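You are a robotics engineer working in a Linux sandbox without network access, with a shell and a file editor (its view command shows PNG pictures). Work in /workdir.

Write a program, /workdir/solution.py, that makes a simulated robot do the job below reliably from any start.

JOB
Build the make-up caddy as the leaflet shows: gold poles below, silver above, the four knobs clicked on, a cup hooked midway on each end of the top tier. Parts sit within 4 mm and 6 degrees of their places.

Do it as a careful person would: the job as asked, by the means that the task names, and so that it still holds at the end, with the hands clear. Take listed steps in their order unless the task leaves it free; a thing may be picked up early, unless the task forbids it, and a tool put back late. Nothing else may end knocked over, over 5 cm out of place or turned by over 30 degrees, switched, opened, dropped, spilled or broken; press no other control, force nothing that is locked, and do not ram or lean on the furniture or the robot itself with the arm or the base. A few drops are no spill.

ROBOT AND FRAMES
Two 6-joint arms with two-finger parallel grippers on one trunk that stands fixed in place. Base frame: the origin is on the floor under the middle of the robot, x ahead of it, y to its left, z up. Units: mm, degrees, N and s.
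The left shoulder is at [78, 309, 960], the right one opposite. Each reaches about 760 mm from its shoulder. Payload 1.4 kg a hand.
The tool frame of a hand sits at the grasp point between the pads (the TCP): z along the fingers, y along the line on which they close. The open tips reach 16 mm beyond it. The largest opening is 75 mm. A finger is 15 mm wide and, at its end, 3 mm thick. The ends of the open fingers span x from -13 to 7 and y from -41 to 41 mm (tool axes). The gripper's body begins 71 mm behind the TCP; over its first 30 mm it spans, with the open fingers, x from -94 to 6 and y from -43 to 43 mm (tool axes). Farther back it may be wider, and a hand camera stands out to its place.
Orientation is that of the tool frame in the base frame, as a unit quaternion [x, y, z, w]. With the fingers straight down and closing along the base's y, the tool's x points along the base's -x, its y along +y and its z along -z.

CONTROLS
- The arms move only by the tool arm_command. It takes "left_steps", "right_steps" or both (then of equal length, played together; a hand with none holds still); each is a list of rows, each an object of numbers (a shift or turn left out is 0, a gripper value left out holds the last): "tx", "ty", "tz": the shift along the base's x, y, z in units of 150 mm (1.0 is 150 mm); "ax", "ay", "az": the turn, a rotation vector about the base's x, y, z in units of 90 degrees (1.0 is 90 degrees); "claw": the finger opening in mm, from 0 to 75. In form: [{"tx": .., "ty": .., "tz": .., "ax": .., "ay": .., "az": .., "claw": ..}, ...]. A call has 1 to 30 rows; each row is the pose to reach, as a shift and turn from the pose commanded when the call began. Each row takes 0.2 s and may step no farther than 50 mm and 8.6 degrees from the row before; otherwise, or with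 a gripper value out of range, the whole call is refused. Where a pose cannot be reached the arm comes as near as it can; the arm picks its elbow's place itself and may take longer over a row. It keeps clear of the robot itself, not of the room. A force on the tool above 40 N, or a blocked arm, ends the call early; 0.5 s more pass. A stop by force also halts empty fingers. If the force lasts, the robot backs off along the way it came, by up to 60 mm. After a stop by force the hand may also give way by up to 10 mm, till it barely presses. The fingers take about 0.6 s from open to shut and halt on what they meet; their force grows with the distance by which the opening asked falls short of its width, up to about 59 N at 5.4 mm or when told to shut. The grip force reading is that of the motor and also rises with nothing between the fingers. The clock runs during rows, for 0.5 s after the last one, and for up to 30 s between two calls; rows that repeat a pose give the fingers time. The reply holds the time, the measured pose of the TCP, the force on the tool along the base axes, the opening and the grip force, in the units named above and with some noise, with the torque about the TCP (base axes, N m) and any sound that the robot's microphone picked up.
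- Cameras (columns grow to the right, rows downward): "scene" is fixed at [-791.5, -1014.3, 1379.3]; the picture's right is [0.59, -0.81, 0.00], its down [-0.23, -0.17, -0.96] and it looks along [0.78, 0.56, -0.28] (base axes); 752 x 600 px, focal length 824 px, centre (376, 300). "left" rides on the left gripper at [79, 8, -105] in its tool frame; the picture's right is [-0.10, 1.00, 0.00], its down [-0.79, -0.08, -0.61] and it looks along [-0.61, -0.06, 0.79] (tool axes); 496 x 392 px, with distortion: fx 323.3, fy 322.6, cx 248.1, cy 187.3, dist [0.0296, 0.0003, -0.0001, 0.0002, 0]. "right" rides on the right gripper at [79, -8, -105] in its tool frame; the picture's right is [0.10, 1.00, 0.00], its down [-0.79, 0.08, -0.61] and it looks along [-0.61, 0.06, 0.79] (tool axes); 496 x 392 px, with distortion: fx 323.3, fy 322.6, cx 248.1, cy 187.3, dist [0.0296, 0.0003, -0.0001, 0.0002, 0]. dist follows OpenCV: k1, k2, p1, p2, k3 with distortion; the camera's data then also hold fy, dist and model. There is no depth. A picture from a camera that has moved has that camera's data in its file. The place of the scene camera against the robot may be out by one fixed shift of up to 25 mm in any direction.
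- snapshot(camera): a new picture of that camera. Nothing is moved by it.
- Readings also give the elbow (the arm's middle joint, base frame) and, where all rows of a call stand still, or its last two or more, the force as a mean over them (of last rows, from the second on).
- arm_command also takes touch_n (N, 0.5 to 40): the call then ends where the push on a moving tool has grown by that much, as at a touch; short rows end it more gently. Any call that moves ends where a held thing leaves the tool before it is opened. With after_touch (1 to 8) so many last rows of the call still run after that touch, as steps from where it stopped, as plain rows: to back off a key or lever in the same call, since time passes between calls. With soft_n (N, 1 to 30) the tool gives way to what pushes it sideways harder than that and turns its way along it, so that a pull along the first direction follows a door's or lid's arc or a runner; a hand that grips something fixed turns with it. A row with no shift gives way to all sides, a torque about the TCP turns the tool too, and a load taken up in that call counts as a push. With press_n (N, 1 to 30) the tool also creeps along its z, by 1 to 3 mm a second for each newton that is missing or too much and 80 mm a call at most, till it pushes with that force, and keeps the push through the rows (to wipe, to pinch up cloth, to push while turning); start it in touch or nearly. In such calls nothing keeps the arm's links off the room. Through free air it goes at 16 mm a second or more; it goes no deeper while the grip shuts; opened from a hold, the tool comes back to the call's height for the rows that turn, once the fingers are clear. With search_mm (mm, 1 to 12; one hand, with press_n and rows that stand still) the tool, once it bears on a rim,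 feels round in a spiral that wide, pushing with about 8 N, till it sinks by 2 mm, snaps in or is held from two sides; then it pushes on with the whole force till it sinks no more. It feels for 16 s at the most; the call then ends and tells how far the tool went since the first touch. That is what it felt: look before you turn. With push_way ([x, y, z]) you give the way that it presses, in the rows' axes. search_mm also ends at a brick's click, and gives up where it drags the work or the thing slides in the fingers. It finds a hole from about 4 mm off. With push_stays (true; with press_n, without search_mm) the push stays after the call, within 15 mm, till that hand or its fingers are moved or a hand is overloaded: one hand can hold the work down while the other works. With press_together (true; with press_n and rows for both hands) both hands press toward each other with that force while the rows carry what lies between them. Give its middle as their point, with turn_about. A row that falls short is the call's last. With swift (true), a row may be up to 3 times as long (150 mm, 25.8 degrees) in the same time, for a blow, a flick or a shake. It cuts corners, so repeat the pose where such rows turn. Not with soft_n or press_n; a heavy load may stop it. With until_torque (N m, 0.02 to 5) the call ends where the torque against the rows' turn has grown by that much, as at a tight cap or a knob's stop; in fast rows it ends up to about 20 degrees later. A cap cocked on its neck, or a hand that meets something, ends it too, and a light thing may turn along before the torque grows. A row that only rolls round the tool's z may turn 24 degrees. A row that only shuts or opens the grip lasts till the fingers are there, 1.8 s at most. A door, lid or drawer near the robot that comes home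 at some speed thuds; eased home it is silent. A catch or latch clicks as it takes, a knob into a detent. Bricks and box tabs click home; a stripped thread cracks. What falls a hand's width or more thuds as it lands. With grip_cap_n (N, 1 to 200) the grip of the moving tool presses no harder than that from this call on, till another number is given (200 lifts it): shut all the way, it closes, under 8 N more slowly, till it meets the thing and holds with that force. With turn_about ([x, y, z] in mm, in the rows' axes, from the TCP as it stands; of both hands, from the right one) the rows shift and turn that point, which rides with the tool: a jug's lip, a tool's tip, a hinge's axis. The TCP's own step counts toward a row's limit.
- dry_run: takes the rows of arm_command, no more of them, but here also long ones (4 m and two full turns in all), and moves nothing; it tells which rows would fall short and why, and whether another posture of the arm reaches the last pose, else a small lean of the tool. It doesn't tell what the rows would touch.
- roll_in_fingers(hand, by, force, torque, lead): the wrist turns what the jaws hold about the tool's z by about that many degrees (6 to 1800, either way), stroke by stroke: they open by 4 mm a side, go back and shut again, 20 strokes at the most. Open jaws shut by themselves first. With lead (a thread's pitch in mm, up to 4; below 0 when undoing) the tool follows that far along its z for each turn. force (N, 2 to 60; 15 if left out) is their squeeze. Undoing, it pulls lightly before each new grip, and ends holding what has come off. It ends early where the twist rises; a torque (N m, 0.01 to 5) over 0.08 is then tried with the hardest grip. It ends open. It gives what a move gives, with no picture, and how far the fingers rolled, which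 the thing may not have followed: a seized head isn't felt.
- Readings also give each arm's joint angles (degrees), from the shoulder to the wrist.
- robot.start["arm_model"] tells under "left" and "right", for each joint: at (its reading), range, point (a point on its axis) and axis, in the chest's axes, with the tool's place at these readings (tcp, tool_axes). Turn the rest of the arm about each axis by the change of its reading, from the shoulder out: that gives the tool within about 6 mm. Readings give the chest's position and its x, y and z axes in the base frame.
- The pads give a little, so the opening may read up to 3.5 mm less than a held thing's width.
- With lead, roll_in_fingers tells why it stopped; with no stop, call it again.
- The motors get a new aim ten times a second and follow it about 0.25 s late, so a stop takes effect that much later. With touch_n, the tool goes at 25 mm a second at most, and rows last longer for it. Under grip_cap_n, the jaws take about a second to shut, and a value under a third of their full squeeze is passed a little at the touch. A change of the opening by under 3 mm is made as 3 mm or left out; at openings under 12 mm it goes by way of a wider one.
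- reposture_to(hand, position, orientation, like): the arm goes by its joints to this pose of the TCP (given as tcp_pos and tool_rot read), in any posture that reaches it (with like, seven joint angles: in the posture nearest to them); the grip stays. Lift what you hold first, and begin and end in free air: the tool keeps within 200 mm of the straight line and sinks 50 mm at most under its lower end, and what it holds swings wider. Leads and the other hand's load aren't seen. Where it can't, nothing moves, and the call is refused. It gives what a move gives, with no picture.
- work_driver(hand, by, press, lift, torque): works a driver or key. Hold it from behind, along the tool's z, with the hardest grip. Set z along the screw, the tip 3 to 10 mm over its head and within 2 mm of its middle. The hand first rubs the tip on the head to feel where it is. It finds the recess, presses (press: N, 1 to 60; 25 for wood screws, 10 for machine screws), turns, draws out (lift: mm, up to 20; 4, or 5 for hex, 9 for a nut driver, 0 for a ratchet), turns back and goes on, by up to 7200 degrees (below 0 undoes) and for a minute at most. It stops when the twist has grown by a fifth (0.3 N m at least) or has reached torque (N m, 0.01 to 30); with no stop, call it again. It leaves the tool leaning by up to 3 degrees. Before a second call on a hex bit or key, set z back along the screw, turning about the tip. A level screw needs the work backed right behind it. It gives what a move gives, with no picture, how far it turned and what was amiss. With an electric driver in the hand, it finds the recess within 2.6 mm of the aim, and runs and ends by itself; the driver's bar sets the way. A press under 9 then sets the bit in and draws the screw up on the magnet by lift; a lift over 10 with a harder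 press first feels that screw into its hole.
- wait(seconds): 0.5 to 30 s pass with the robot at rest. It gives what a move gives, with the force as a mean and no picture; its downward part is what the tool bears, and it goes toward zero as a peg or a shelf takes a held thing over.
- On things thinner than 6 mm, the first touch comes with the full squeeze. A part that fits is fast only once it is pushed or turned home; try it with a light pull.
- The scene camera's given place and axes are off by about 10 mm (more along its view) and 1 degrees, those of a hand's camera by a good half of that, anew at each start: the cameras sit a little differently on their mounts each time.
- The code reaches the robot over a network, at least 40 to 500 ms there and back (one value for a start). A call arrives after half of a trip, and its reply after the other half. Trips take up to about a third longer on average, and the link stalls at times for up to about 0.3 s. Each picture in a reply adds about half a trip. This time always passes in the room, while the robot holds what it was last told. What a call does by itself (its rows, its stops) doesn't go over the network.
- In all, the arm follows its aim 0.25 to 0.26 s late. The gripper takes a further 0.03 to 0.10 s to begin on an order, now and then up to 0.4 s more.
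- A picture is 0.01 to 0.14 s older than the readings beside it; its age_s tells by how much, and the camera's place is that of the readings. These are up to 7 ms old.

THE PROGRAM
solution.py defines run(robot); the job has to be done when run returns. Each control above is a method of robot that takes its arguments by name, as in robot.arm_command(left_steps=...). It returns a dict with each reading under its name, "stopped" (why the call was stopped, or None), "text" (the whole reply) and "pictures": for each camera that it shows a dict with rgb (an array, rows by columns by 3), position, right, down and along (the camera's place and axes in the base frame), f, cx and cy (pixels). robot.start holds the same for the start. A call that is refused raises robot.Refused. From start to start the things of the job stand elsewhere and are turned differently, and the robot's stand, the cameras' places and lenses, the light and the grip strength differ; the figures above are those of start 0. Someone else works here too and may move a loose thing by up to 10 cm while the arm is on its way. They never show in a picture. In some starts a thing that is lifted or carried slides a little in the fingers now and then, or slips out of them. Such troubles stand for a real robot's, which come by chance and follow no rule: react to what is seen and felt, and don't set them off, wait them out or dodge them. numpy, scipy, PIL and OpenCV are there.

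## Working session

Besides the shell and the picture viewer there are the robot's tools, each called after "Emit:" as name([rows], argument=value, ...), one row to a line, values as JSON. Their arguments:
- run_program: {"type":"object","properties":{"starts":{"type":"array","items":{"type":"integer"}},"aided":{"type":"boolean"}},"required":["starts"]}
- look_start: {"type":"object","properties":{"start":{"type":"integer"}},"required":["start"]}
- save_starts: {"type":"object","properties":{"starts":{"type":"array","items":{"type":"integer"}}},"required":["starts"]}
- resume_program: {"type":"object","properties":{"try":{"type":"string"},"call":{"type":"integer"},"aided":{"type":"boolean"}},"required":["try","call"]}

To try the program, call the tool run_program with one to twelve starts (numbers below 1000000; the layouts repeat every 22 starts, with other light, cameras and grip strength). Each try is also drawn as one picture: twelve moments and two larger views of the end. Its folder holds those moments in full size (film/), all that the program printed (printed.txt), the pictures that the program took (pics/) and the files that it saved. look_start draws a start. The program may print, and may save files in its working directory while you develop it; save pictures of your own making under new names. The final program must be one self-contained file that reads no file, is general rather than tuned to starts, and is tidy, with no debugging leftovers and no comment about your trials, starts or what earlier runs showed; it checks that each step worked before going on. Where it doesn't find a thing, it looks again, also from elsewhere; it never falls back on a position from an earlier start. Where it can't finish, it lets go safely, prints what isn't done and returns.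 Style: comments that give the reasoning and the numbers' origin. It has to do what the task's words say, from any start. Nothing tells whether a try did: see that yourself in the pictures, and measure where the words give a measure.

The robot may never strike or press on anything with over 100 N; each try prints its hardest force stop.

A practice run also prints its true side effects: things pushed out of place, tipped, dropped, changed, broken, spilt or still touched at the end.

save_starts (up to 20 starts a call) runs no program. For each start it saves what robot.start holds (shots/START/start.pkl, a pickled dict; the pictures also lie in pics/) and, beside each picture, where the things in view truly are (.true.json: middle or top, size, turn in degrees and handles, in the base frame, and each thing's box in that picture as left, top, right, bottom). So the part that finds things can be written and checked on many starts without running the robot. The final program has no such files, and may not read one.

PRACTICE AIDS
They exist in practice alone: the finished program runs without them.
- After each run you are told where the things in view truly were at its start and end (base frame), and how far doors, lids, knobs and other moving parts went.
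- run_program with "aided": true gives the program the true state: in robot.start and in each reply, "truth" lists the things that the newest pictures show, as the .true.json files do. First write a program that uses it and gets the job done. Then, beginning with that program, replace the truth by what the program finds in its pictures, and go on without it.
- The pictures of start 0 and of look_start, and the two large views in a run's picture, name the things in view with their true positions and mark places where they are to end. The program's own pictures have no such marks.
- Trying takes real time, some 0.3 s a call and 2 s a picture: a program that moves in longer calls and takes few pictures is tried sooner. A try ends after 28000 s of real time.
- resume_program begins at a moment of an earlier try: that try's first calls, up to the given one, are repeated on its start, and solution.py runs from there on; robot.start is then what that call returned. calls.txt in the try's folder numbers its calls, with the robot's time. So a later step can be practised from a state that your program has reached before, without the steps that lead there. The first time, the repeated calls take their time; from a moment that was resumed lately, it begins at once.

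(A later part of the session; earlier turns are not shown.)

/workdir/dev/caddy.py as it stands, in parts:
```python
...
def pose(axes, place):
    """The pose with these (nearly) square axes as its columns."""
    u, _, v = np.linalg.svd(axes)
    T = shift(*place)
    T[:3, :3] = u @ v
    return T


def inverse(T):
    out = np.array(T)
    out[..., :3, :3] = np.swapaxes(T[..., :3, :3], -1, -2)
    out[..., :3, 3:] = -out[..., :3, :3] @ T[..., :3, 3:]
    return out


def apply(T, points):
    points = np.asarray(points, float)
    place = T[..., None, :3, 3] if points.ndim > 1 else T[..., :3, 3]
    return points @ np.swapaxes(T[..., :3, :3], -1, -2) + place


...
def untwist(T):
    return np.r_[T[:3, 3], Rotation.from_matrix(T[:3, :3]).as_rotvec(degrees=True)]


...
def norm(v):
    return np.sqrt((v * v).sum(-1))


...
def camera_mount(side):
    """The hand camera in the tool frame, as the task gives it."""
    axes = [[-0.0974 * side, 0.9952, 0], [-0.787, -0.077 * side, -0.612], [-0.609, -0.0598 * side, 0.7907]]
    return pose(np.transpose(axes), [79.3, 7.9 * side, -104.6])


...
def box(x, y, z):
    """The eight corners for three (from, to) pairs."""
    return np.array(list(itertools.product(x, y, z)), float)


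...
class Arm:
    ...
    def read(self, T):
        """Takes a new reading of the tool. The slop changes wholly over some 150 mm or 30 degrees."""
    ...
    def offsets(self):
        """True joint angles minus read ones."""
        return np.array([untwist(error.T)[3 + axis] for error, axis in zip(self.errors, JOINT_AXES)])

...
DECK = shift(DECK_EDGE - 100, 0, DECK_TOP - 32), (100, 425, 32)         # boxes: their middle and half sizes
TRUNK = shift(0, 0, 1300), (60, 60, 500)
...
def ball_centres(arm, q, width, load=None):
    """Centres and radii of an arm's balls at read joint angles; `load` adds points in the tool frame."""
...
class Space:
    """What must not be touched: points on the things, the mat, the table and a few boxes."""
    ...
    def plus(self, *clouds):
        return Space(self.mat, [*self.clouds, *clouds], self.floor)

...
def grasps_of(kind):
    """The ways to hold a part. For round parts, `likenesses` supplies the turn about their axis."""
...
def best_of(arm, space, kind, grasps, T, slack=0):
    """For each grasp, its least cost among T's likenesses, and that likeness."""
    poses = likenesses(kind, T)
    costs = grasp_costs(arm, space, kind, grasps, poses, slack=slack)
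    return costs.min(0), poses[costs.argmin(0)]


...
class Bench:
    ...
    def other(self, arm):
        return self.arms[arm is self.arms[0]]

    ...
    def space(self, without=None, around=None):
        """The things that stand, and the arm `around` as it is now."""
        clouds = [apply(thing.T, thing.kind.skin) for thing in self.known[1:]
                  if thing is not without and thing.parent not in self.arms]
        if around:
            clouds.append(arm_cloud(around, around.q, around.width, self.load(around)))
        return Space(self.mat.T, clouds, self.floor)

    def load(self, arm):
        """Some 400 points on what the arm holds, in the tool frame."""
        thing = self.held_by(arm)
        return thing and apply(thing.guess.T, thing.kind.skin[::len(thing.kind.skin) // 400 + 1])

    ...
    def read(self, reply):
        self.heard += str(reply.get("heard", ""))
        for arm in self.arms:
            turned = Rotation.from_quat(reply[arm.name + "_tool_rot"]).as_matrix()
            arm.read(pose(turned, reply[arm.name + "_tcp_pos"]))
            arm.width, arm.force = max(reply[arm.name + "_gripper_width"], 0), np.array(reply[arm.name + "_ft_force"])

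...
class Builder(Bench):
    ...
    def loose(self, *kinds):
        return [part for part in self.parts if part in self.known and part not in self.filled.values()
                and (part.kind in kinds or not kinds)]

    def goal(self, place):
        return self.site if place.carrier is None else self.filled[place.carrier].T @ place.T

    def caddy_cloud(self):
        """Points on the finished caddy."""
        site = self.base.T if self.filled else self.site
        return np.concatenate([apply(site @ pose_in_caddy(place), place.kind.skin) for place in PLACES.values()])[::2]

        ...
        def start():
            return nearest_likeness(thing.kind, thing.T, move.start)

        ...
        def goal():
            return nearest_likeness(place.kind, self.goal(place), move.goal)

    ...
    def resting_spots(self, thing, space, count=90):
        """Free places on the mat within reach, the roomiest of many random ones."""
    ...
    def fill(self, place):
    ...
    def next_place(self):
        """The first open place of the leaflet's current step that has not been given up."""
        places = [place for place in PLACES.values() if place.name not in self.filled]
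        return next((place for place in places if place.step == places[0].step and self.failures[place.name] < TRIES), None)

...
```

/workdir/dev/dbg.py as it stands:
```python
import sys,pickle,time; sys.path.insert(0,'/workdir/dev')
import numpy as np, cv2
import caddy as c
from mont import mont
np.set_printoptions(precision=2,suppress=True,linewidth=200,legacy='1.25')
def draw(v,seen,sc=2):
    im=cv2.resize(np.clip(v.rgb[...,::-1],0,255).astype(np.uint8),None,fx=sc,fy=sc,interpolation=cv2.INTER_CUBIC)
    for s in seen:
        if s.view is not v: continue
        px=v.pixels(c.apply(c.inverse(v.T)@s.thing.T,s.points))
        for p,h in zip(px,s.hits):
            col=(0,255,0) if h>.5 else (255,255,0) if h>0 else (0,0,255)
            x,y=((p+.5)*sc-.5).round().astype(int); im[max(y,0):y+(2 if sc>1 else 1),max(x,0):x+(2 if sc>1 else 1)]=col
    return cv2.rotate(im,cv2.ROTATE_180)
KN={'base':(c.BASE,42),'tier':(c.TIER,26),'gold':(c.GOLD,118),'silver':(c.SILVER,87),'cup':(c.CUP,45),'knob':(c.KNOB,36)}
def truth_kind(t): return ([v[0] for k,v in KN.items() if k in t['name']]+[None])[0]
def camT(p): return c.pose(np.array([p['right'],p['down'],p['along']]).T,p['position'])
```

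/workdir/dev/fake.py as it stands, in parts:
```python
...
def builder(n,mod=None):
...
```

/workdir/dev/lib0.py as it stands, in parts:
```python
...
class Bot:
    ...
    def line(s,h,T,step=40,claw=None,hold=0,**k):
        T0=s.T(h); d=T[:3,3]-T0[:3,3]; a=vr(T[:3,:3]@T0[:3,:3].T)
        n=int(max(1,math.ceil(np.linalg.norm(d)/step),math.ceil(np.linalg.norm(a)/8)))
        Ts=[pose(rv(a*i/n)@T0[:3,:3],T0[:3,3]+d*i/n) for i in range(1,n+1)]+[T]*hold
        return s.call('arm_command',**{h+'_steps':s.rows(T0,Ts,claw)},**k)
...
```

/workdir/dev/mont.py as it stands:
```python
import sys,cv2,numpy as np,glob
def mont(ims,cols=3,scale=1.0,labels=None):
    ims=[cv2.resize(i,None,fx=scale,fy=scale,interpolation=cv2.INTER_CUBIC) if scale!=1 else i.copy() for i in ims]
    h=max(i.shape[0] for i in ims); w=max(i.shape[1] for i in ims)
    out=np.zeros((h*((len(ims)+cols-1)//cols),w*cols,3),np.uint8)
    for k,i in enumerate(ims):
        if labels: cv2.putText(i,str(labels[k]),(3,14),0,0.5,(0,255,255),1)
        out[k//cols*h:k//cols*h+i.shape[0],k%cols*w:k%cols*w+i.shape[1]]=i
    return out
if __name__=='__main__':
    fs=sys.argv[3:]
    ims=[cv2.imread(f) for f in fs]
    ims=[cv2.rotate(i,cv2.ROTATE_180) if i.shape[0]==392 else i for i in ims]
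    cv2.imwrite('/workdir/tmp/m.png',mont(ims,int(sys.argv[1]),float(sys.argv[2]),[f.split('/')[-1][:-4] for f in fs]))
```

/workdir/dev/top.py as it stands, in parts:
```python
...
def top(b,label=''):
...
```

```bash
cd /workdir/dev; (python3 fake.py -v 9 > /tmp/f1.log 2>&1 &); python3 fake.py -v 0 > /tmp/f2.log 2>&1; sleep 5; cat /tmp/f1.log /tmp/f2.log | cut -c1-260
```

```text
# 9 [ 396. -119.] == base site [404.1 -58.3 754.0] 2.63
prepare cup [529.0 -96.0 776.2] False 0.88 prepare cup [338.0 -395.0 776.2] False 0.06 prepare knob [373.0 213.0 763.7] False 0.02 prepare knob [324.0 165.0 763.7] False 0.27 prepare knob [416.0 -258.0 763.7] False 0.03 prepare knob [504.0 195.0 763.7] False 0
== gold pole 2  direct (0.03 0.16 0.06) right   watch -0.14 70 [-130.0 188.7 93.8]
== gold pole 3  direct (0.04 0.07) right   watch -0.18 11 [12.8 243.4 147.5]
== gold pole 4  direct (0.05) right   watch -2.63 1 [6.5 419.2 147.5]
== lower tier  direct (0.47 0.44) right   watch -0.35 136 [-267.2 132.3 126.5]
== silver pole 1  direct (0.07 0.21 0.35 0.05) right   watch -0.06 214 [-77.5 213.1 80.7]
== silver pole 2  direct (0.07 0.23 0.14) right   watch -0.01 145 [-161.4 161.9 103.9]
== silver pole 3  direct (0.22 0.12) right   watch 0.29 122 [-65.5 165.3 103.9]
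== silver pole 4  direct (0.23) right   watch -0.05 103 [26.1 229.0 105.1]
== upper tier  direct (0.53) left   watch 0.04 533 [-219.2 21.7 124.4]
== knob 1  direct (0.69 1.41 1.22 5.03) left   watch -0.19 211 [-167.5 -144.3 70.0]
== knob 2  direct (0.49 inf 4.44) left   watch -0.09 411 [-129.4 -135.6 63.4]
== knob 3  direct (1.13 4.42) right   watch 0.03 312 [-193.7 78.2 109.2]
== knob 4  direct (4.43) left   watch -0.15 65 [3.0 -208.9 56.0]
== cup 1  direct (inf inf) left  detour 1.02 right [452.8 -326.8 754.0]  direct (0.37) right   watch -0.74 37 [-182.2 213.0 52.3]
== cup 2  direct (0.30) right   watch -0.11 203 [-54.3 221.6 126.3]
site [404. -58.] filled 17 fail {} detours 1 worst direct (0.69 1.13 4.43) watch (-2.63 -0.74 -0.35) time 519 cpu 20
# 0 [536. -38.] == base site [436.4 -25.4 754.0] 0.82
prepare cup [526.0 196.0 776.2] False 0.01 prepare cup [512.0 -258.0 776.2] False 0.43 prepare knob [476.0 131.0 763.7] False inf  detour 1.99 left [550.3 288.4 761.8] prepare knob [538.0 128.0 763.7] False 1.36 prepare knob [526.0 -200.0 763.7] False 0.18 pre
== gold pole 2  direct (0.04 0.08 0.03) left   watch 0.01 109 [-157.1 -173.2 105.1]
== gold pole 3  direct (0.04 0.03) left   watch -0.02 121 [-229.2 -35.6 104.1]
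== gold pole 4  direct (0.03) left   watch -0.12 69 [-123.6 -195.8 120.3]
== lower tier  direct (0.54 0.49) right   watch -0.14 223 [-197.0 167.4 147.1]
== silver pole 1  direct (0.04 0.09 0.08 0.03) right   watch -0.00 239 [-148.5 178.6 111.5]
== silver pole 2  direct (0.06 0.10 0.06) right   watch -0.02 132 [-142.2 185.0 116.2]
== silver pole 3  direct (0.04 0.04) right   watch -0.07 115 [-192.8 159.1 118.1]
== silver pole 4  direct (0.03) right   watch -0.00 118 [-39.8 226.5 122.6]
== upper tier  direct (0.53) left   watch 0.13 445 [-118.7 -173.8 120.3]
== knob 1  direct (0.59 inf 1.68 4.13) left   watch -0.24 37 [-113.9 -222.1 78.5]
== knob 2  direct (inf 3.45 inf) right   watch -2.59 6 [-2.1 270.7 83.2]
== knob 3  direct (inf 3.48) right   watch -2.24 4 [-32.4 270.0 151.9]
== knob 4  direct (inf) left  detour 52.41 left [563.2 106.2 761.8]  direct (inf) left  detour 1.76 left [490.0 306.2 761.8]  direct (0.42) left   watch -0.26 68 [47.9 -216.8 60.4]
== cup 1  direct (0.28 inf) left   watch -0.00 175 [-9.7 -224.7 115.1]
== cup 2  direct (1.53) right   watch -0.07 307 [-228.2 45.4 121.0]
site [436. -25.] filled 17 fail {} detours 3 worst direct (1.53 3.45 3.48) watch (-3.31 -2.59 -2.24) time 540 cpu 20
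```

```bash
cd /workdir/dev; cat > t11.py <<'EOF'
from top import *
caddy.note=lambda *w:None
n=sys.argv[1]; b,F=builder(n)
while (p:=b.next_place()) and p.name!=sys.argv[2]: b.fill(p)
P(open('/workdir/tmp/fake_%s.pkl'%n,'wb'))
cv2.imwrite('/workdir/tmp/t%s.png'%n,top(b,n))
for th in b.loose(p.kind):
    sp=b.space(without=th); print(th.middle)
    for arm in b.arms:
        G=grasps_of(th.kind); c1=best_of(arm,sp,th.kind,G,th.T)[0]; c2=best_of(arm,sp,th.kind,G,b.goal(p))[0]
        c0=best_of(arm,Space(b.mat.T,[]),th.kind,G,th.T)[0]
        print(arm.name,len(G),'pick',np.isfinite(c1).sum(),c1.min(),'empty',np.isfinite(c0).sum(),c0.min(),'put',np.isfinite(c2).sum(),'both',(c1+c2).min())
    print('spots',len(b.resting_spots(th,sp.plus(b.caddy_cloud()))))
EOF
(python3 t11.py 11 "upper tier" > /tmp/f1.log 2>&1; python3 t11.py 13 "knob 3" >> /tmp/f1.log 2>&1 ) & python3 t11.py 17 "upper tier"; python3 t11.py 4 "knob 4"; wait; cat /tmp/f1.log; python3 mont.py 2 0.7 ../tmp/t11.png ../tmp/t17.png ../tmp/t13.png ../tmp/t4.png
```

```text
[752.   228.   766.75]
left 252 pick 2 1.1703922226878258 empty 10 0.05330132200969336 put 64 both inf
right 252 pick 0 inf empty 0 inf put 72 both inf
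spots 0
[691.18 -45.36 763.74]
left 114 pick 0 inf empty 0 inf put 21 both inf
right 114 pick 0 inf empty 1 1.1992866966228348 put 39 both inf
spots 90
[695.   195.   766.75]
left 252 pick 34 0.046982185659905175 empty 54 0.014446948236400909 put 56 both inf
right 252 pick 0 inf empty 0 inf put 100 both inf
spots 0
[662.     7.   763.74]
left 114 pick 0 inf empty 0 inf put 37 both inf
right 114 pick 0 inf empty 0 inf put 30 both inf
spots 90
[ 475.91 -412.5   763.74]
left 114 pick 0 inf empty 0 inf put 37 both inf
right 114 pick 31 0.030110814889262448 empty 32 0.023901582374971038 put 30 both inf
spots 90
```

View /workdir/tmp/m.png

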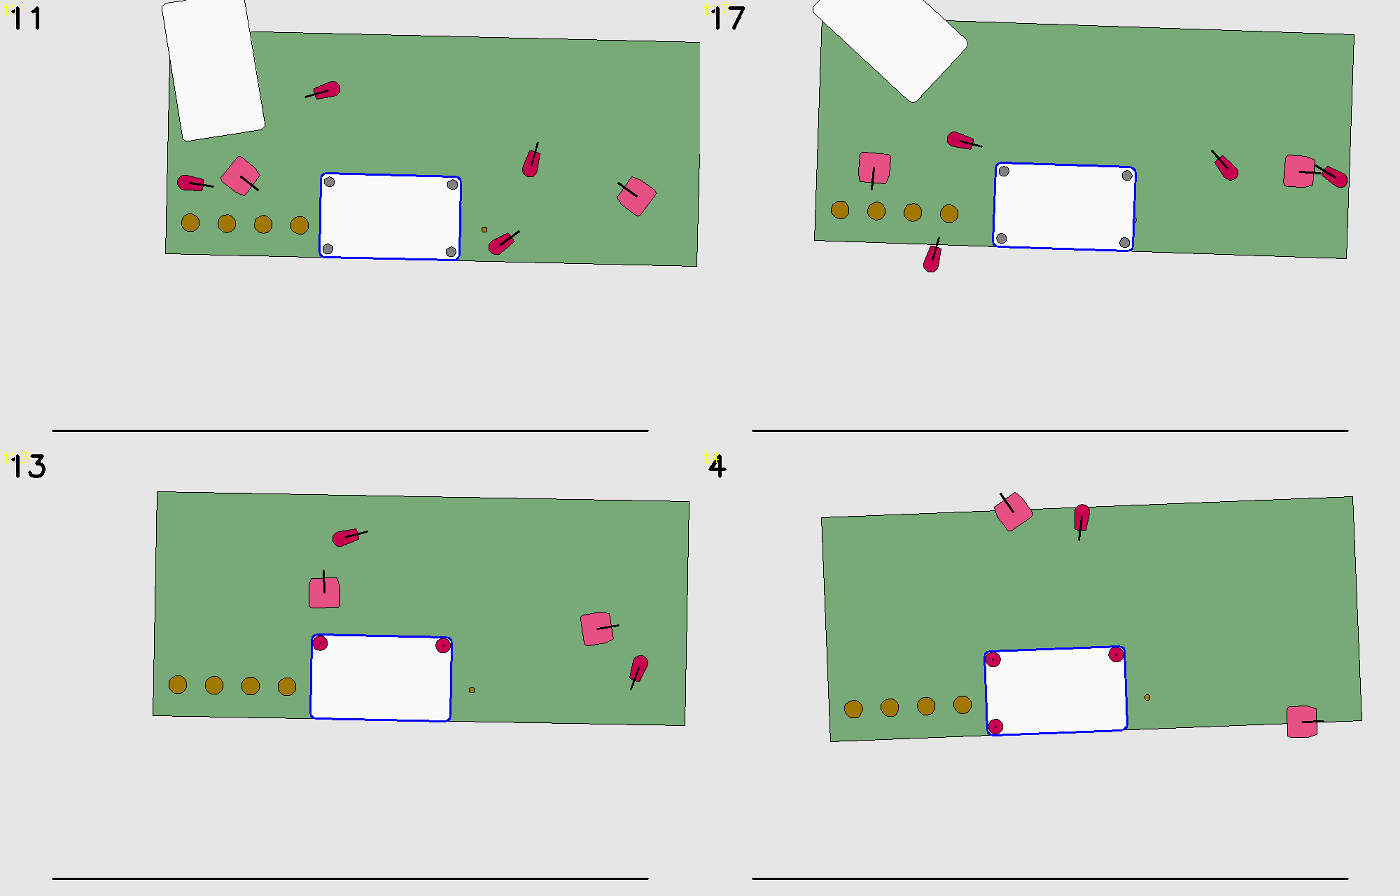

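```bash
cd /workdir; ls runs/009_start0 runs/009_start0/pics | head -40; ls runs/009_start0/pics | wc -l; ls runs/009_start0/film; cat dev/mont.py; cat start0/pics/000_scene.json | head -c 800
```

```text
runs/009_start0:
caddy_used.py
calls.log
calls.txt
ck
film
film.png
log.txt
ov
pics
printed.txt
solution.py

runs/009_start0/pics:
377_left.json
377_left.png
380_right.json
380_right.png
383_right.json
383_right.png
390_right.json
390_right.png
392_left.json
392_left.png
394_right.json
394_right.png
395_left.json
395_left.png
398_right.json
398_right.png
399_left.json
399_left.png
403_right.json
403_right.png
404_left.json
404_left.png
412_right.json
412_right.png
413_left.json
413_left.png
368
00_0s.png
01_54s.png
02_115s.png
03_194s.png
04_272s.png
05_417s.png
06_573s.png
07_796s.png
08_893s.png
09_1035s.png
10_1170s.png
11_1347s.png
import sys,cv2,numpy as np,glob
def mont(ims,cols=3,scale=1.0,labels=None):
    ims=[cv2.resize(i,None,fx=scale,fy=scale,interpolation=cv2.INTER_CUBIC) if scale!=1 else i.copy() for i in ims]
    h=max(i.shape[0] for i in ims); w=max(i.shape[1] for i in ims)
    out=np.zeros((h*((len(ims)+cols-1)//cols),w*cols,3),np.uint8)
    for k,i in enumerate(ims):
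        if labels: cv2.putText(i,str(labels[k]),(3,14),0,0.5,(0,255,255),1)
        out[k//cols*h:k//cols*h+i.shape[0],k%cols*w:k%cols*w+i.shape[1]]=i
    return out
if __name__=='__main__':
    fs=sys.argv[3:]
    ims=[cv2.imread(f) for f in fs]
    ims=[cv2.rotate(i,cv2.ROTATE_180) if i.shape[0]==392 else i for i in ims]
    cv2.imwrite('/workdir/tmp/m.png',mont(ims,int(sys.argv[1]),float(sys.argv[2]),[f.split('/')[-1][:-4] for f in fs]))
{"position": [-791.5, -1014.3, 1379.3], "right": [0.5859, -0.8104, 0.0], "down": [-0.2296, -0.166, -0.959], "along": [0.7772, 0.5619, -0.2833], "f": 824.2, "cx": 376.0, "cy": 300.0, "age_s": 0.051}
```

```bash
cd /workdir/dev; cat > t12.py <<'EOF'
# find pictures in which the other hand's camera housing is near and in view; draw the model on them
from runner import *
from caddy import *
import json,glob
D='/workdir/runs/009_start0/'
b=load(D+'ck/uppertier_546.pkl')
print([ (a.offsets.round(1),untwist(inverse(camera_mount(a.side))@a.mount.T).round(1)) for a in b.arms])
fs={int(os.path.basename(f).split('_')[0]):f for f in glob.glob(D+'pics/*.json')}
out=[]
for n in sorted(fs):
    if n+1 in fs and fs[n][-9:]!=fs[n+1][-9:]:
        js={os.path.basename(fs[k]).split('_')[1][:-5]:(k,json.load(open(fs[k]))) for k in(n,n+1)}
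        for a in b.arms:
            p=js[a.name][1]; a.reading=None; a.slop.T=np.eye(4); a.read(pose(np.transpose([p['right'],p['down'],p['along']]),p['position'])@inverse(camera_mount(a.side)))
        for a in b.arms:
            o=b.other(a); C=a.T@a.mount.T; s=apply(inverse(C)@o.T,[80,0,-105])
            if s[2]>50 and abs(s[0]/s[2])<.68 and -.5<s[1]/s[2]<.3: out.append((norm(s),fs[js[a.name][0]],C,o.T,o.side,js[a.name][1],[x for x in o.blocks()],o.mount.T,ball_centres(o,o.q,14)))
out.sort(key=lambda r:r[0]); ims=[]; last=[]
for d,f,C,T,side,p,blocks,M,balls in out:
    if any(abs(d-l)<6 for l in last): continue
    last.append(d); im=cv2.resize(cv2.imread(f[:-4]+'png'),None,fx=2,fy=2,interpolation=cv2.INTER_CUBIC)
    im=np.clip(255*(im/255.)**.6,0,255).astype(np.uint8)
    def px(P): s=apply(inverse(C),P); xy=s[:,:2]/s[:,2:]; return ((np.array([p['cx'],p['cy']])+p['f']*xy*(1+.03*(xy*xy).sum(1,keepdims=True)))*2).astype(np.int32)
    for B,col in ((blocks[0],(0,255,0)),(blocks[1],(0,255,0)),(blocks[2],(0,0,255)),(apply(T@M,box((-21,21),(-21,21),(-23,0))),(0,255,255))):
        q=px(B)
        for i in range(8):
            for k in(1,2,4): cv2.line(im,tuple(q[i]),tuple(q[i^k]),col,1)
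    ims.append(cv2.rotate(im,cv2.ROTATE_180)); print(d,f)
    if len(ims)==4: break
cv2.imwrite('/workdir/tmp/m.png',mont(ims,2))
EOF
python3 t12.py
```

```text
[(array([-1.5,  0.2, -0.3,  1.2, -0. , -3.1]), array([-6.1, -4.7,  1.3, -0. ,  0.4,  0.1])), (array([-1.4,  0.6,  0.2,  4.1,  0.1,  4.4]), array([-2.2,  1.1, -1.1,  0.4, -0.7,  0.3]))]Traceback (most recent call last):
  File "/workdir/dev/t12.py", line 14, in <module>
    p=js[a.name][1]; a.reading=None; a.slop.T=np.eye(4); a.read(pose(np.transpose([p['right'],p['down'],p['along']]),p['position'])@inverse(camera_mount(a.side)))
      ~~^^^^^^^^
KeyError: 'right'
```

View /workdir/tmp/m.png

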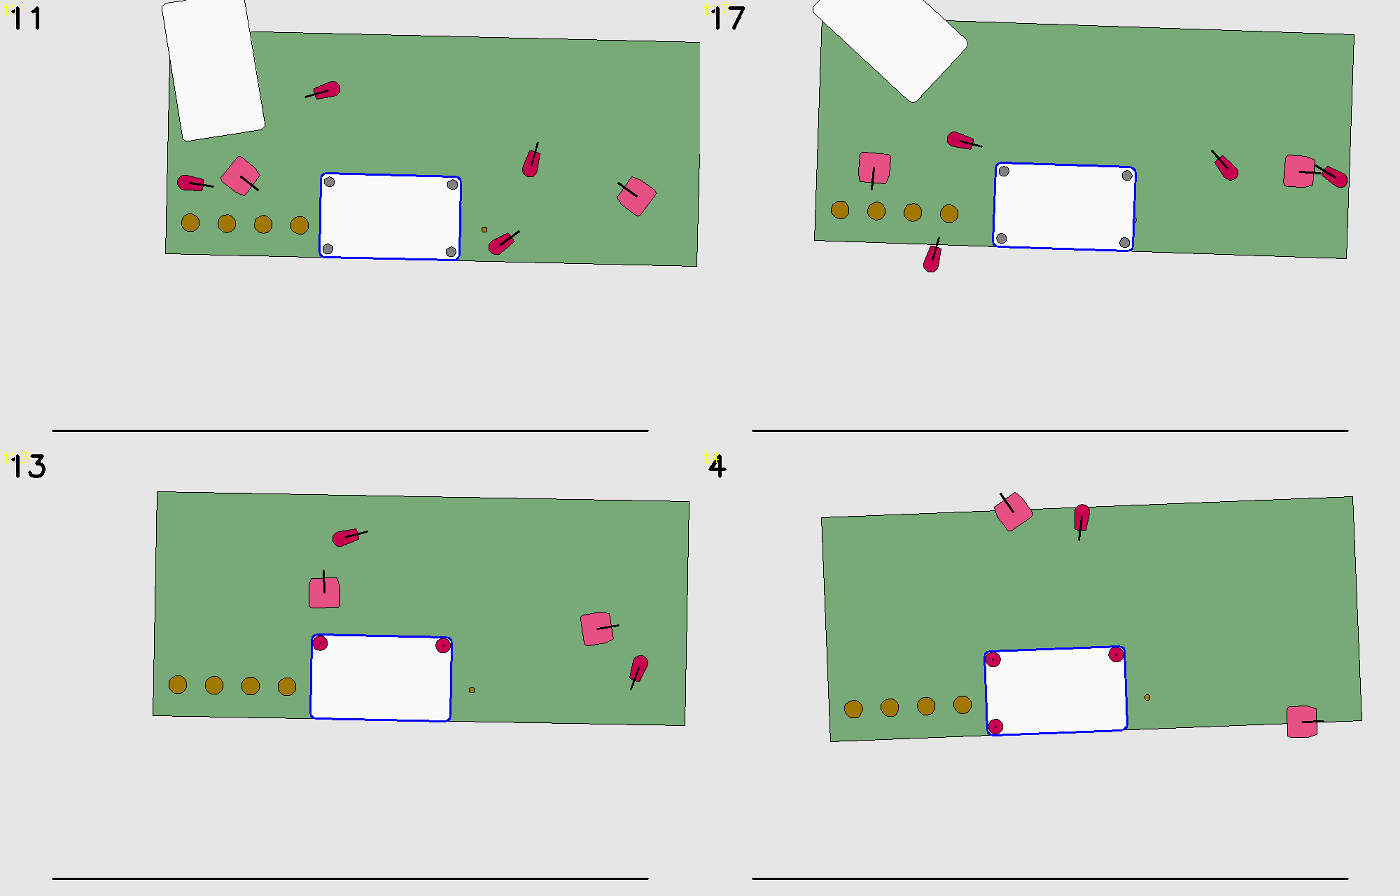

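```bash
cd /workdir/dev; sed -i "s|for f in glob.glob(D+'pics/\*.json')}|for f in glob.glob(D+'pics/*t.json')}|; s|fs\[n\]\[-9:\]!=fs\[n+1\]\[-9:\]|fs[n][-7:]!=fs[n+1][-7:]|" t12.py; python3 t12.py
```

```text
[(array([-1.5,  0.2, -0.3,  1.2, -0. , -3.1]), array([-6.1, -4.7,  1.3, -0. ,  0.4,  0.1])), (array([-1.4,  0.6,  0.2,  4.1,  0.1,  4.4]), array([-2.2,  1.1, -1.1,  0.4, -0.7,  0.3]))]
259.9589274159394 /workdir/runs/009_start0/pics/404_left.json
266.7854915172031 /workdir/runs/009_start0/pics/827_right.json
273.8374438703551 /workdir/runs/009_start0/pics/670_right.json
281.00312470242665 /workdir/runs/009_start0/pics/769_right.json
```

View /workdir/tmp/m.png

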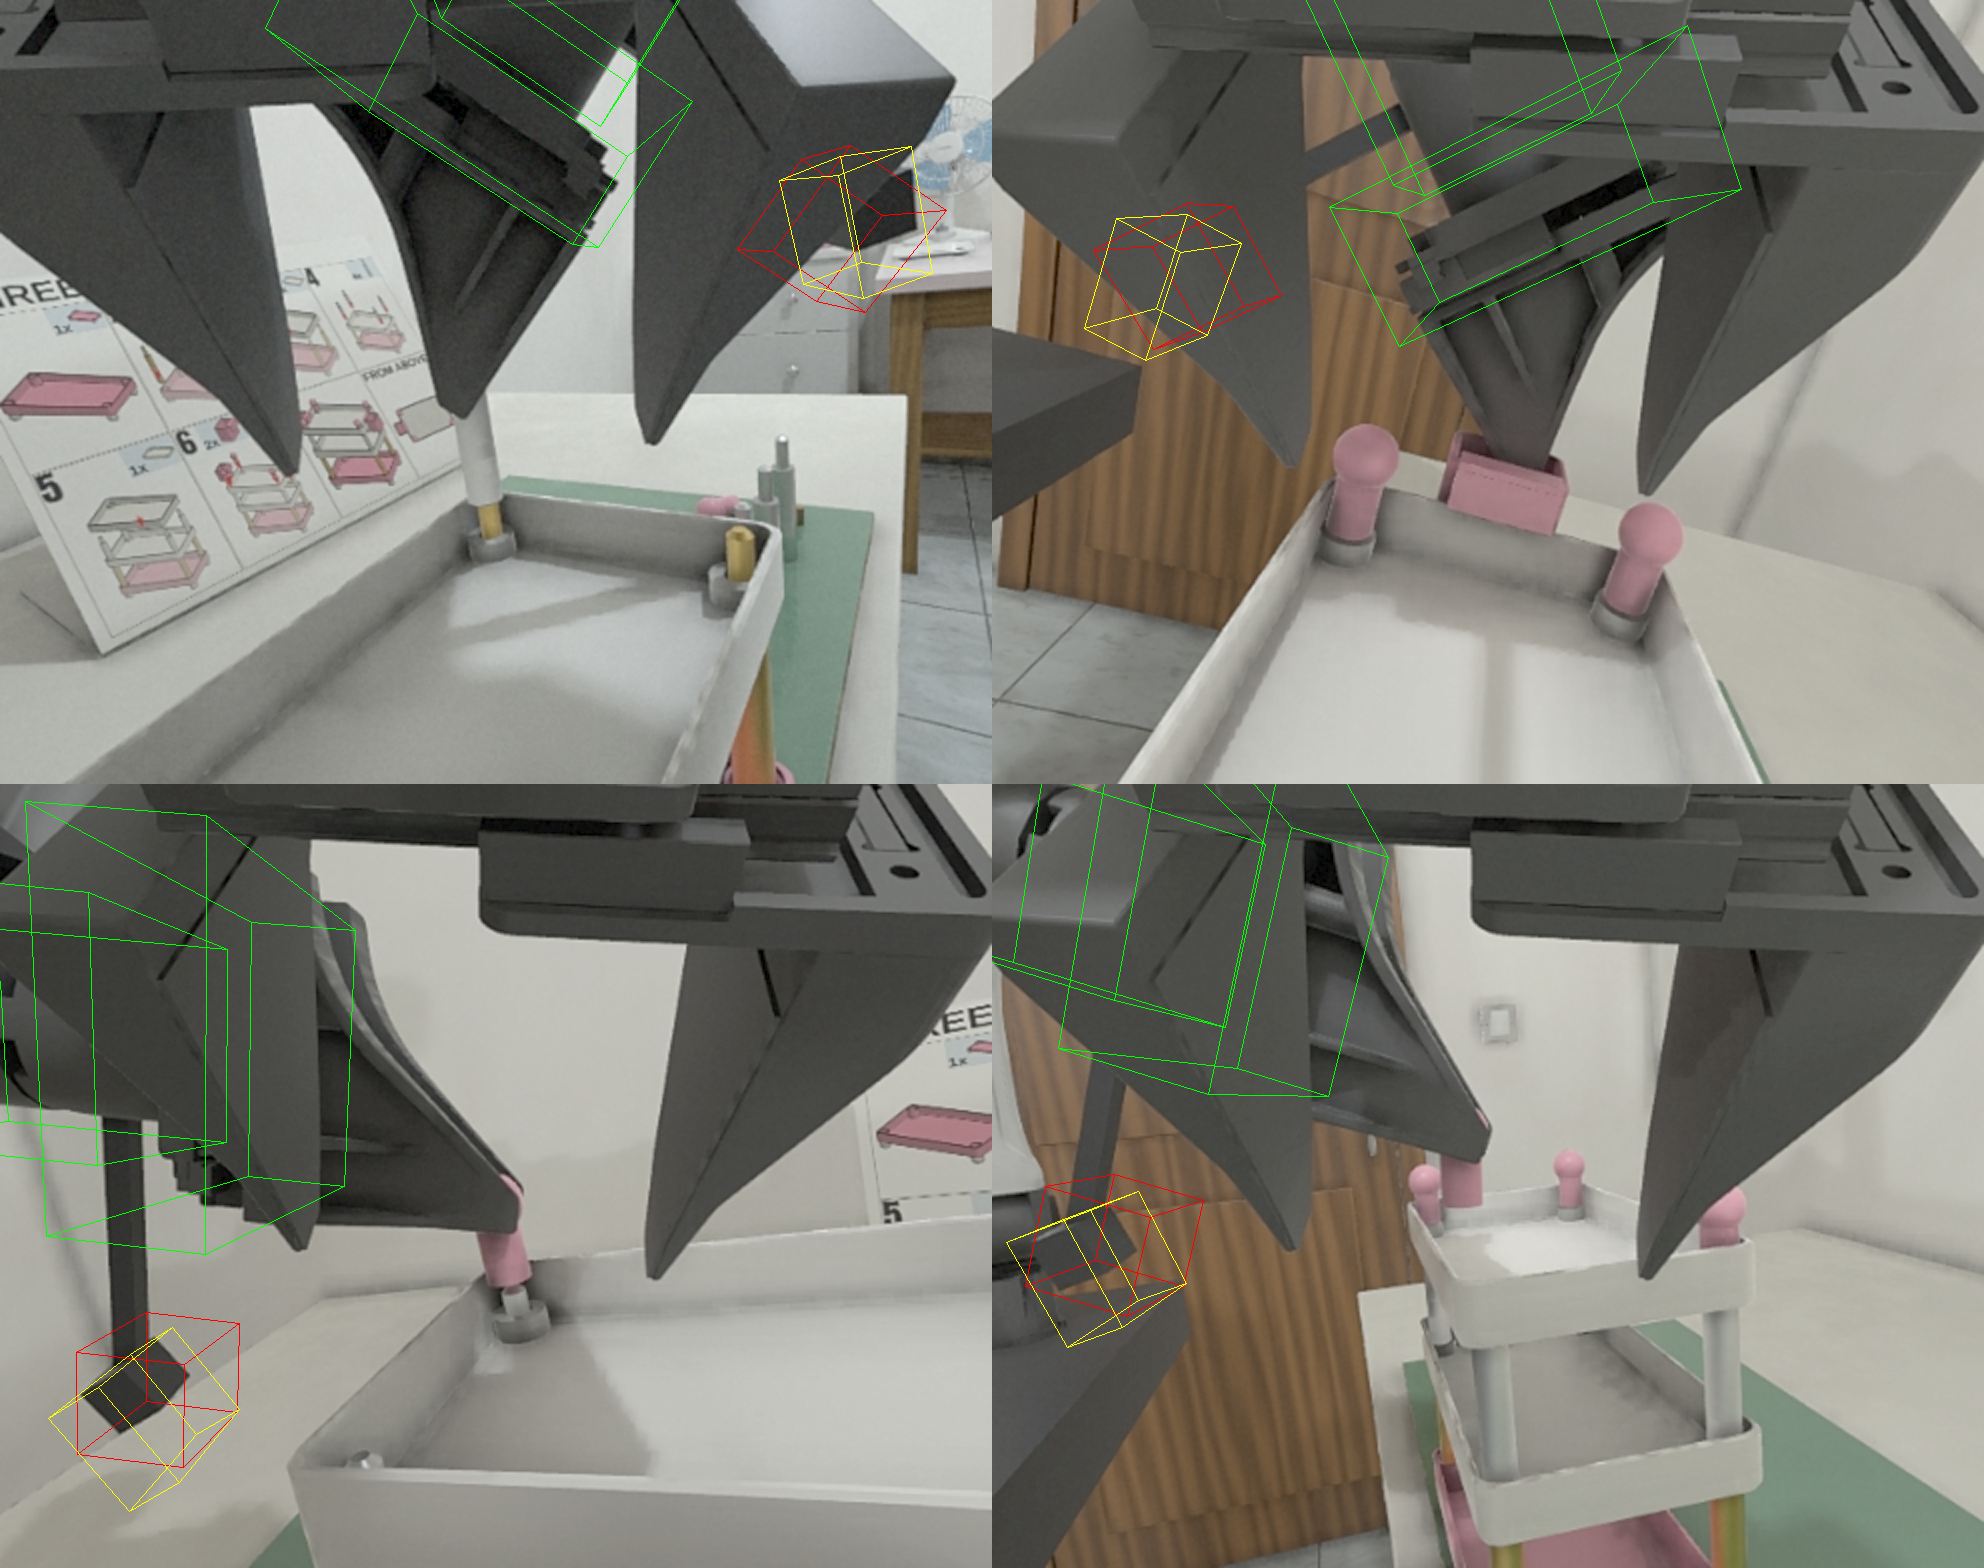

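```bash
cd /workdir/dev; python3 - <<'EOF'
s=open('t12.py').read()
i=s.index('out.sort')
s=s[:i]+'''
out.sort(key=lambda r:r[0]); ims=[]; last=[]
for d,f,C,T,side,p,blocks,M,balls in out:
    if any(abs(d-l)<1.5 for l in last): continue
    last.append(d); S=4; im=cv2.resize(cv2.imread(f[:-4]+'png'),None,fx=S,fy=S,interpolation=cv2.INTER_CUBIC)
    im=np.clip(255*(im/255.)**.5,0,255).astype(np.uint8)
    def px(P): s=apply(inverse(C),P); xy=s[:,:2]/s[:,2:]; return ((np.array([p['cx'],p['cy']])+p['f']*xy*(1+.03*(xy*xy).sum(1,keepdims=True)))*S).astype(np.int32)
    for B,col in ((apply(T@camera_mount(side),box((-15,15),(-12,12),(-26,-2))),(0,255,255)),(apply(T@M,box((-15,15),(-12,12),(-26,-2))),(0,0,255))):
        q=px(B)
        for i in range(8):
            for k in(1,2,4): cv2.line(im,tuple(q[i]),tuple(q[i^k]),col,1)
    x,y=q.mean(0).astype(int)+200; im=cv2.copyMakeBorder(im,200,200,200,200,0)[y-180:y+180,x-180:x+180]
    ims.append(cv2.rotate(im,cv2.ROTATE_180))
    if len(ims)==15: break
cv2.imwrite('/workdir/tmp/m.png',mont(ims,5))
'''
open('t12.py','w').write(s)
EOF
python3 t12.py
```

```text
[(array([-1.5,  0.2, -0.3,  1.2, -0. , -3.1]), array([-6.1, -4.7,  1.3, -0. ,  0.4,  0.1])), (array([-1.4,  0.6,  0.2,  4.1,  0.1,  4.4]), array([-2.2,  1.1, -1.1,  0.4, -0.7,  0.3]))]
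```

View /workdir/tmp/m.png

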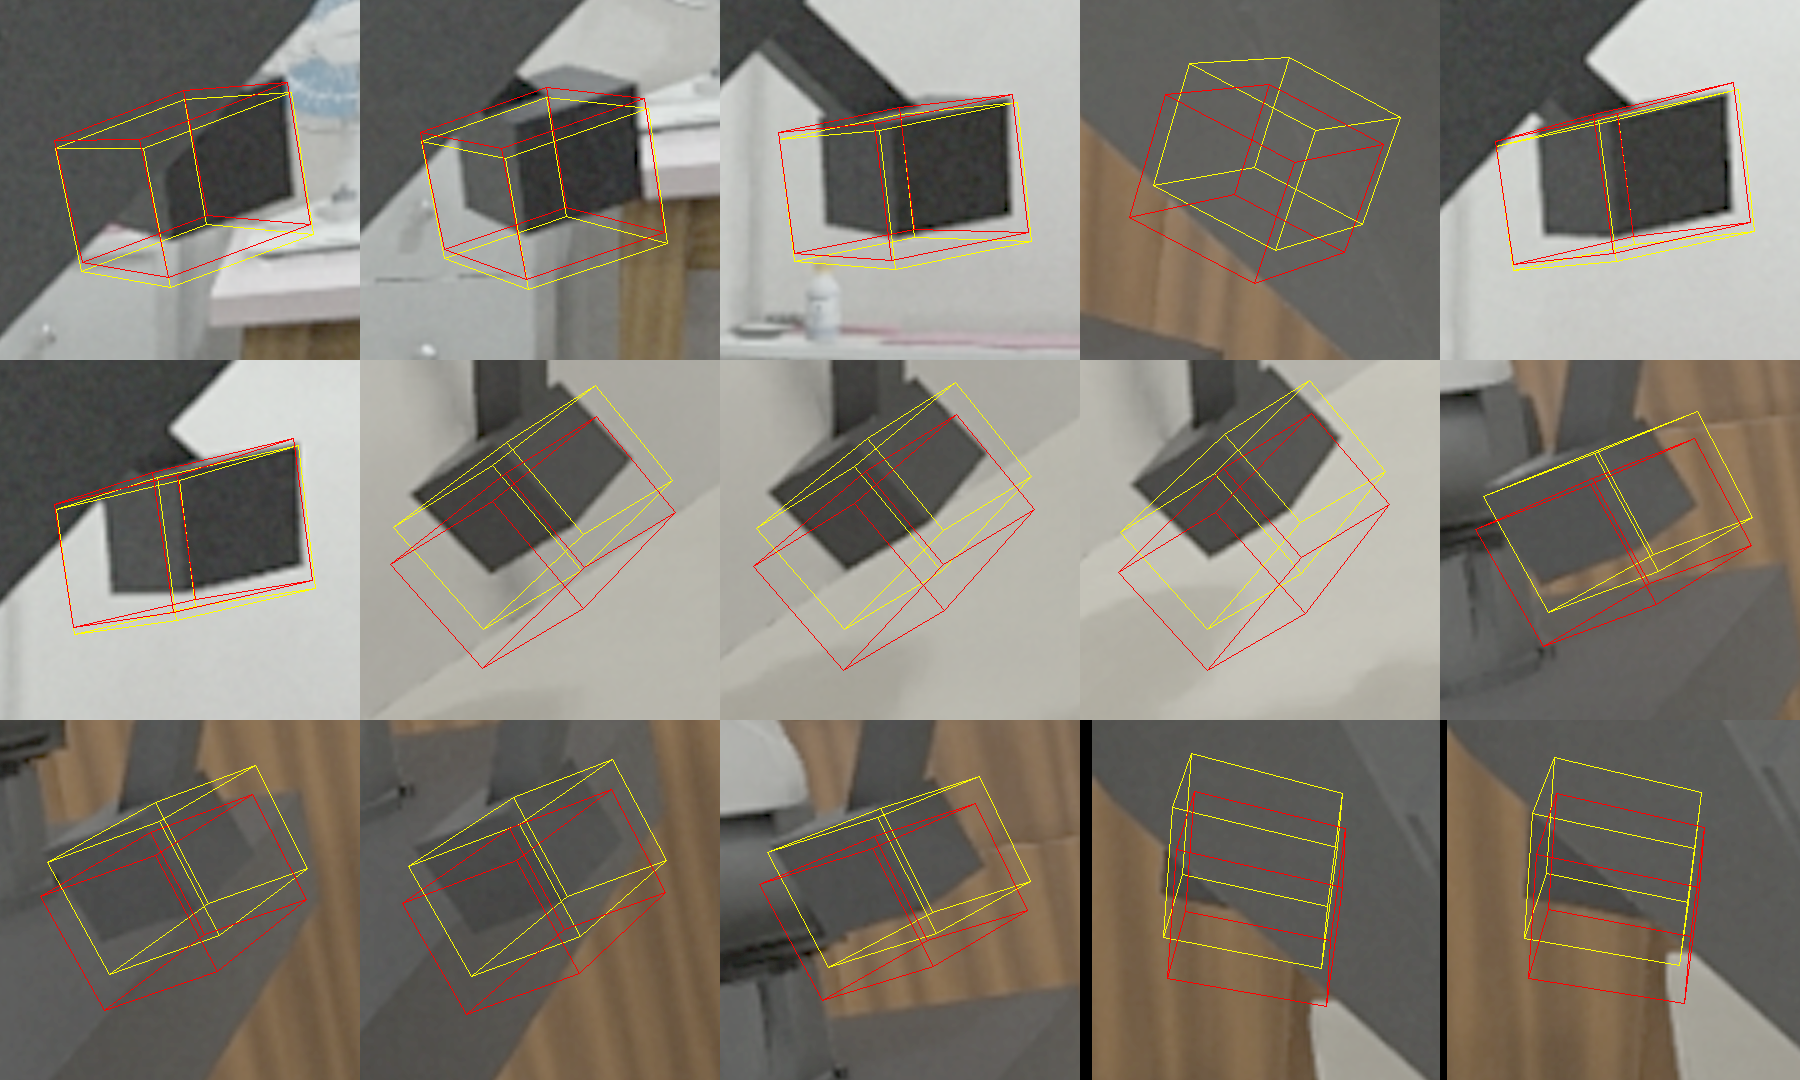

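```bash
cd /workdir/dev; ls ../shots/2 ../shots/2/pics ../runs | head -60; cat > t13.py <<'EOF'
from runner import *
from caddy import *
st=pickle.load(open('/workdir/shots/2/start.pkl','rb'))
ims=[]
for name,S in(('scene',2),('left',3)):
    p=st['pictures'][name]; C=pose(np.transpose([p['right'],p['down'],p['along']]),p['position'])
    im=cv2.resize(p['rgb'][...,::-1].copy(),None,fx=S,fy=S,interpolation=cv2.INTER_CUBIC); im=np.clip(255*(im/255.)**.7,0,255).astype(np.uint8)
    def px(P): s=apply(inverse(C),P); xy=s[:,:2]/np.maximum(s[:,2:],1); return ((np.array([p['cx'],p['cy']])+p['f']*xy)*S).astype(np.int32)
    if name=='scene':
      for B in (DECK,TRUNK):
        q=px(apply(B[0],box(*np.outer(B[1],(-1,1)))))
        for i in range(8):
            for k in(1,2,4): cv2.line(im,tuple(q[i]),tuple(q[i^k]),(0,255,255),1)
    ims.append(im[200:1000,300:1300] if name=='scene' else cv2.resize(cv2.rotate(im,cv2.ROTATE_180),None,fx=.66,fy=.66))
cv2.imwrite('/workdir/tmp/m.png',mont(ims,2))
for j in st['arm_model']['right']['joints'] if 'joints' in st['arm_model']['right'] else [st['arm_model']['right']]: print(j)
EOF
python3 t13.py
```

```text
../runs:
002_start1
003_start0
004_start0
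004_start19
005_start12
005_start18
005_start2
005_start9
006_start1
006_start10
006_start11
006_start16
006_start17
006_start2
006_start3
006_start6
006_start7
006_start8
007_start0
007_start2
008_start0
008_start3
009_start0
010_start0

../shots/2:
pics
start.pkl

../shots/2/pics:
000_left.json
000_left.png
000_left.true.json
000_right.json
000_right.png
000_right.true.json
000_scene.json
000_scene.png
000_scene.true.json
{'at': [28.23, 10.77, 0.0, 91.11, 77.99, 89.73, 27.98], 'range': [[-148.0, 173.0], [-88.0, 118.0], [0.0, 0.0], [2.0, 175.0], [-88.0, 88.0], [2.0, 178.0], [-118.0, 118.0]], 'point': [[60.0, -300.0, -40.9], [77.6, -290.5, 0.0], [77.6, -290.5, 0.0], [121.1, -267.2, 259.4], [343.2, -147.9, 267.6], [378.1, -129.2, 193.7], [343.3, -147.7, 158.3]], 'axis': [[0.0, 0.0, 1.0], [-0.4731, 0.881, 0.0], [0.0, 0.0, 0.0], [-0.4731, 0.881, 0.0], [-0.4731, 0.881, 0.0], [-0.881, -0.4731, -0.0024], [-0.0001, 0.0052, -1.0]], 'slides': [False, False, False, False, False, False, False], 'tcp': [299.3, -147.2, 27.3], 'tool_axes': [[-1.0, -0.0045, 0.0001], [-0.0045, 1.0, 0.0052], [-0.0001, 0.0052, -1.0]]}
```

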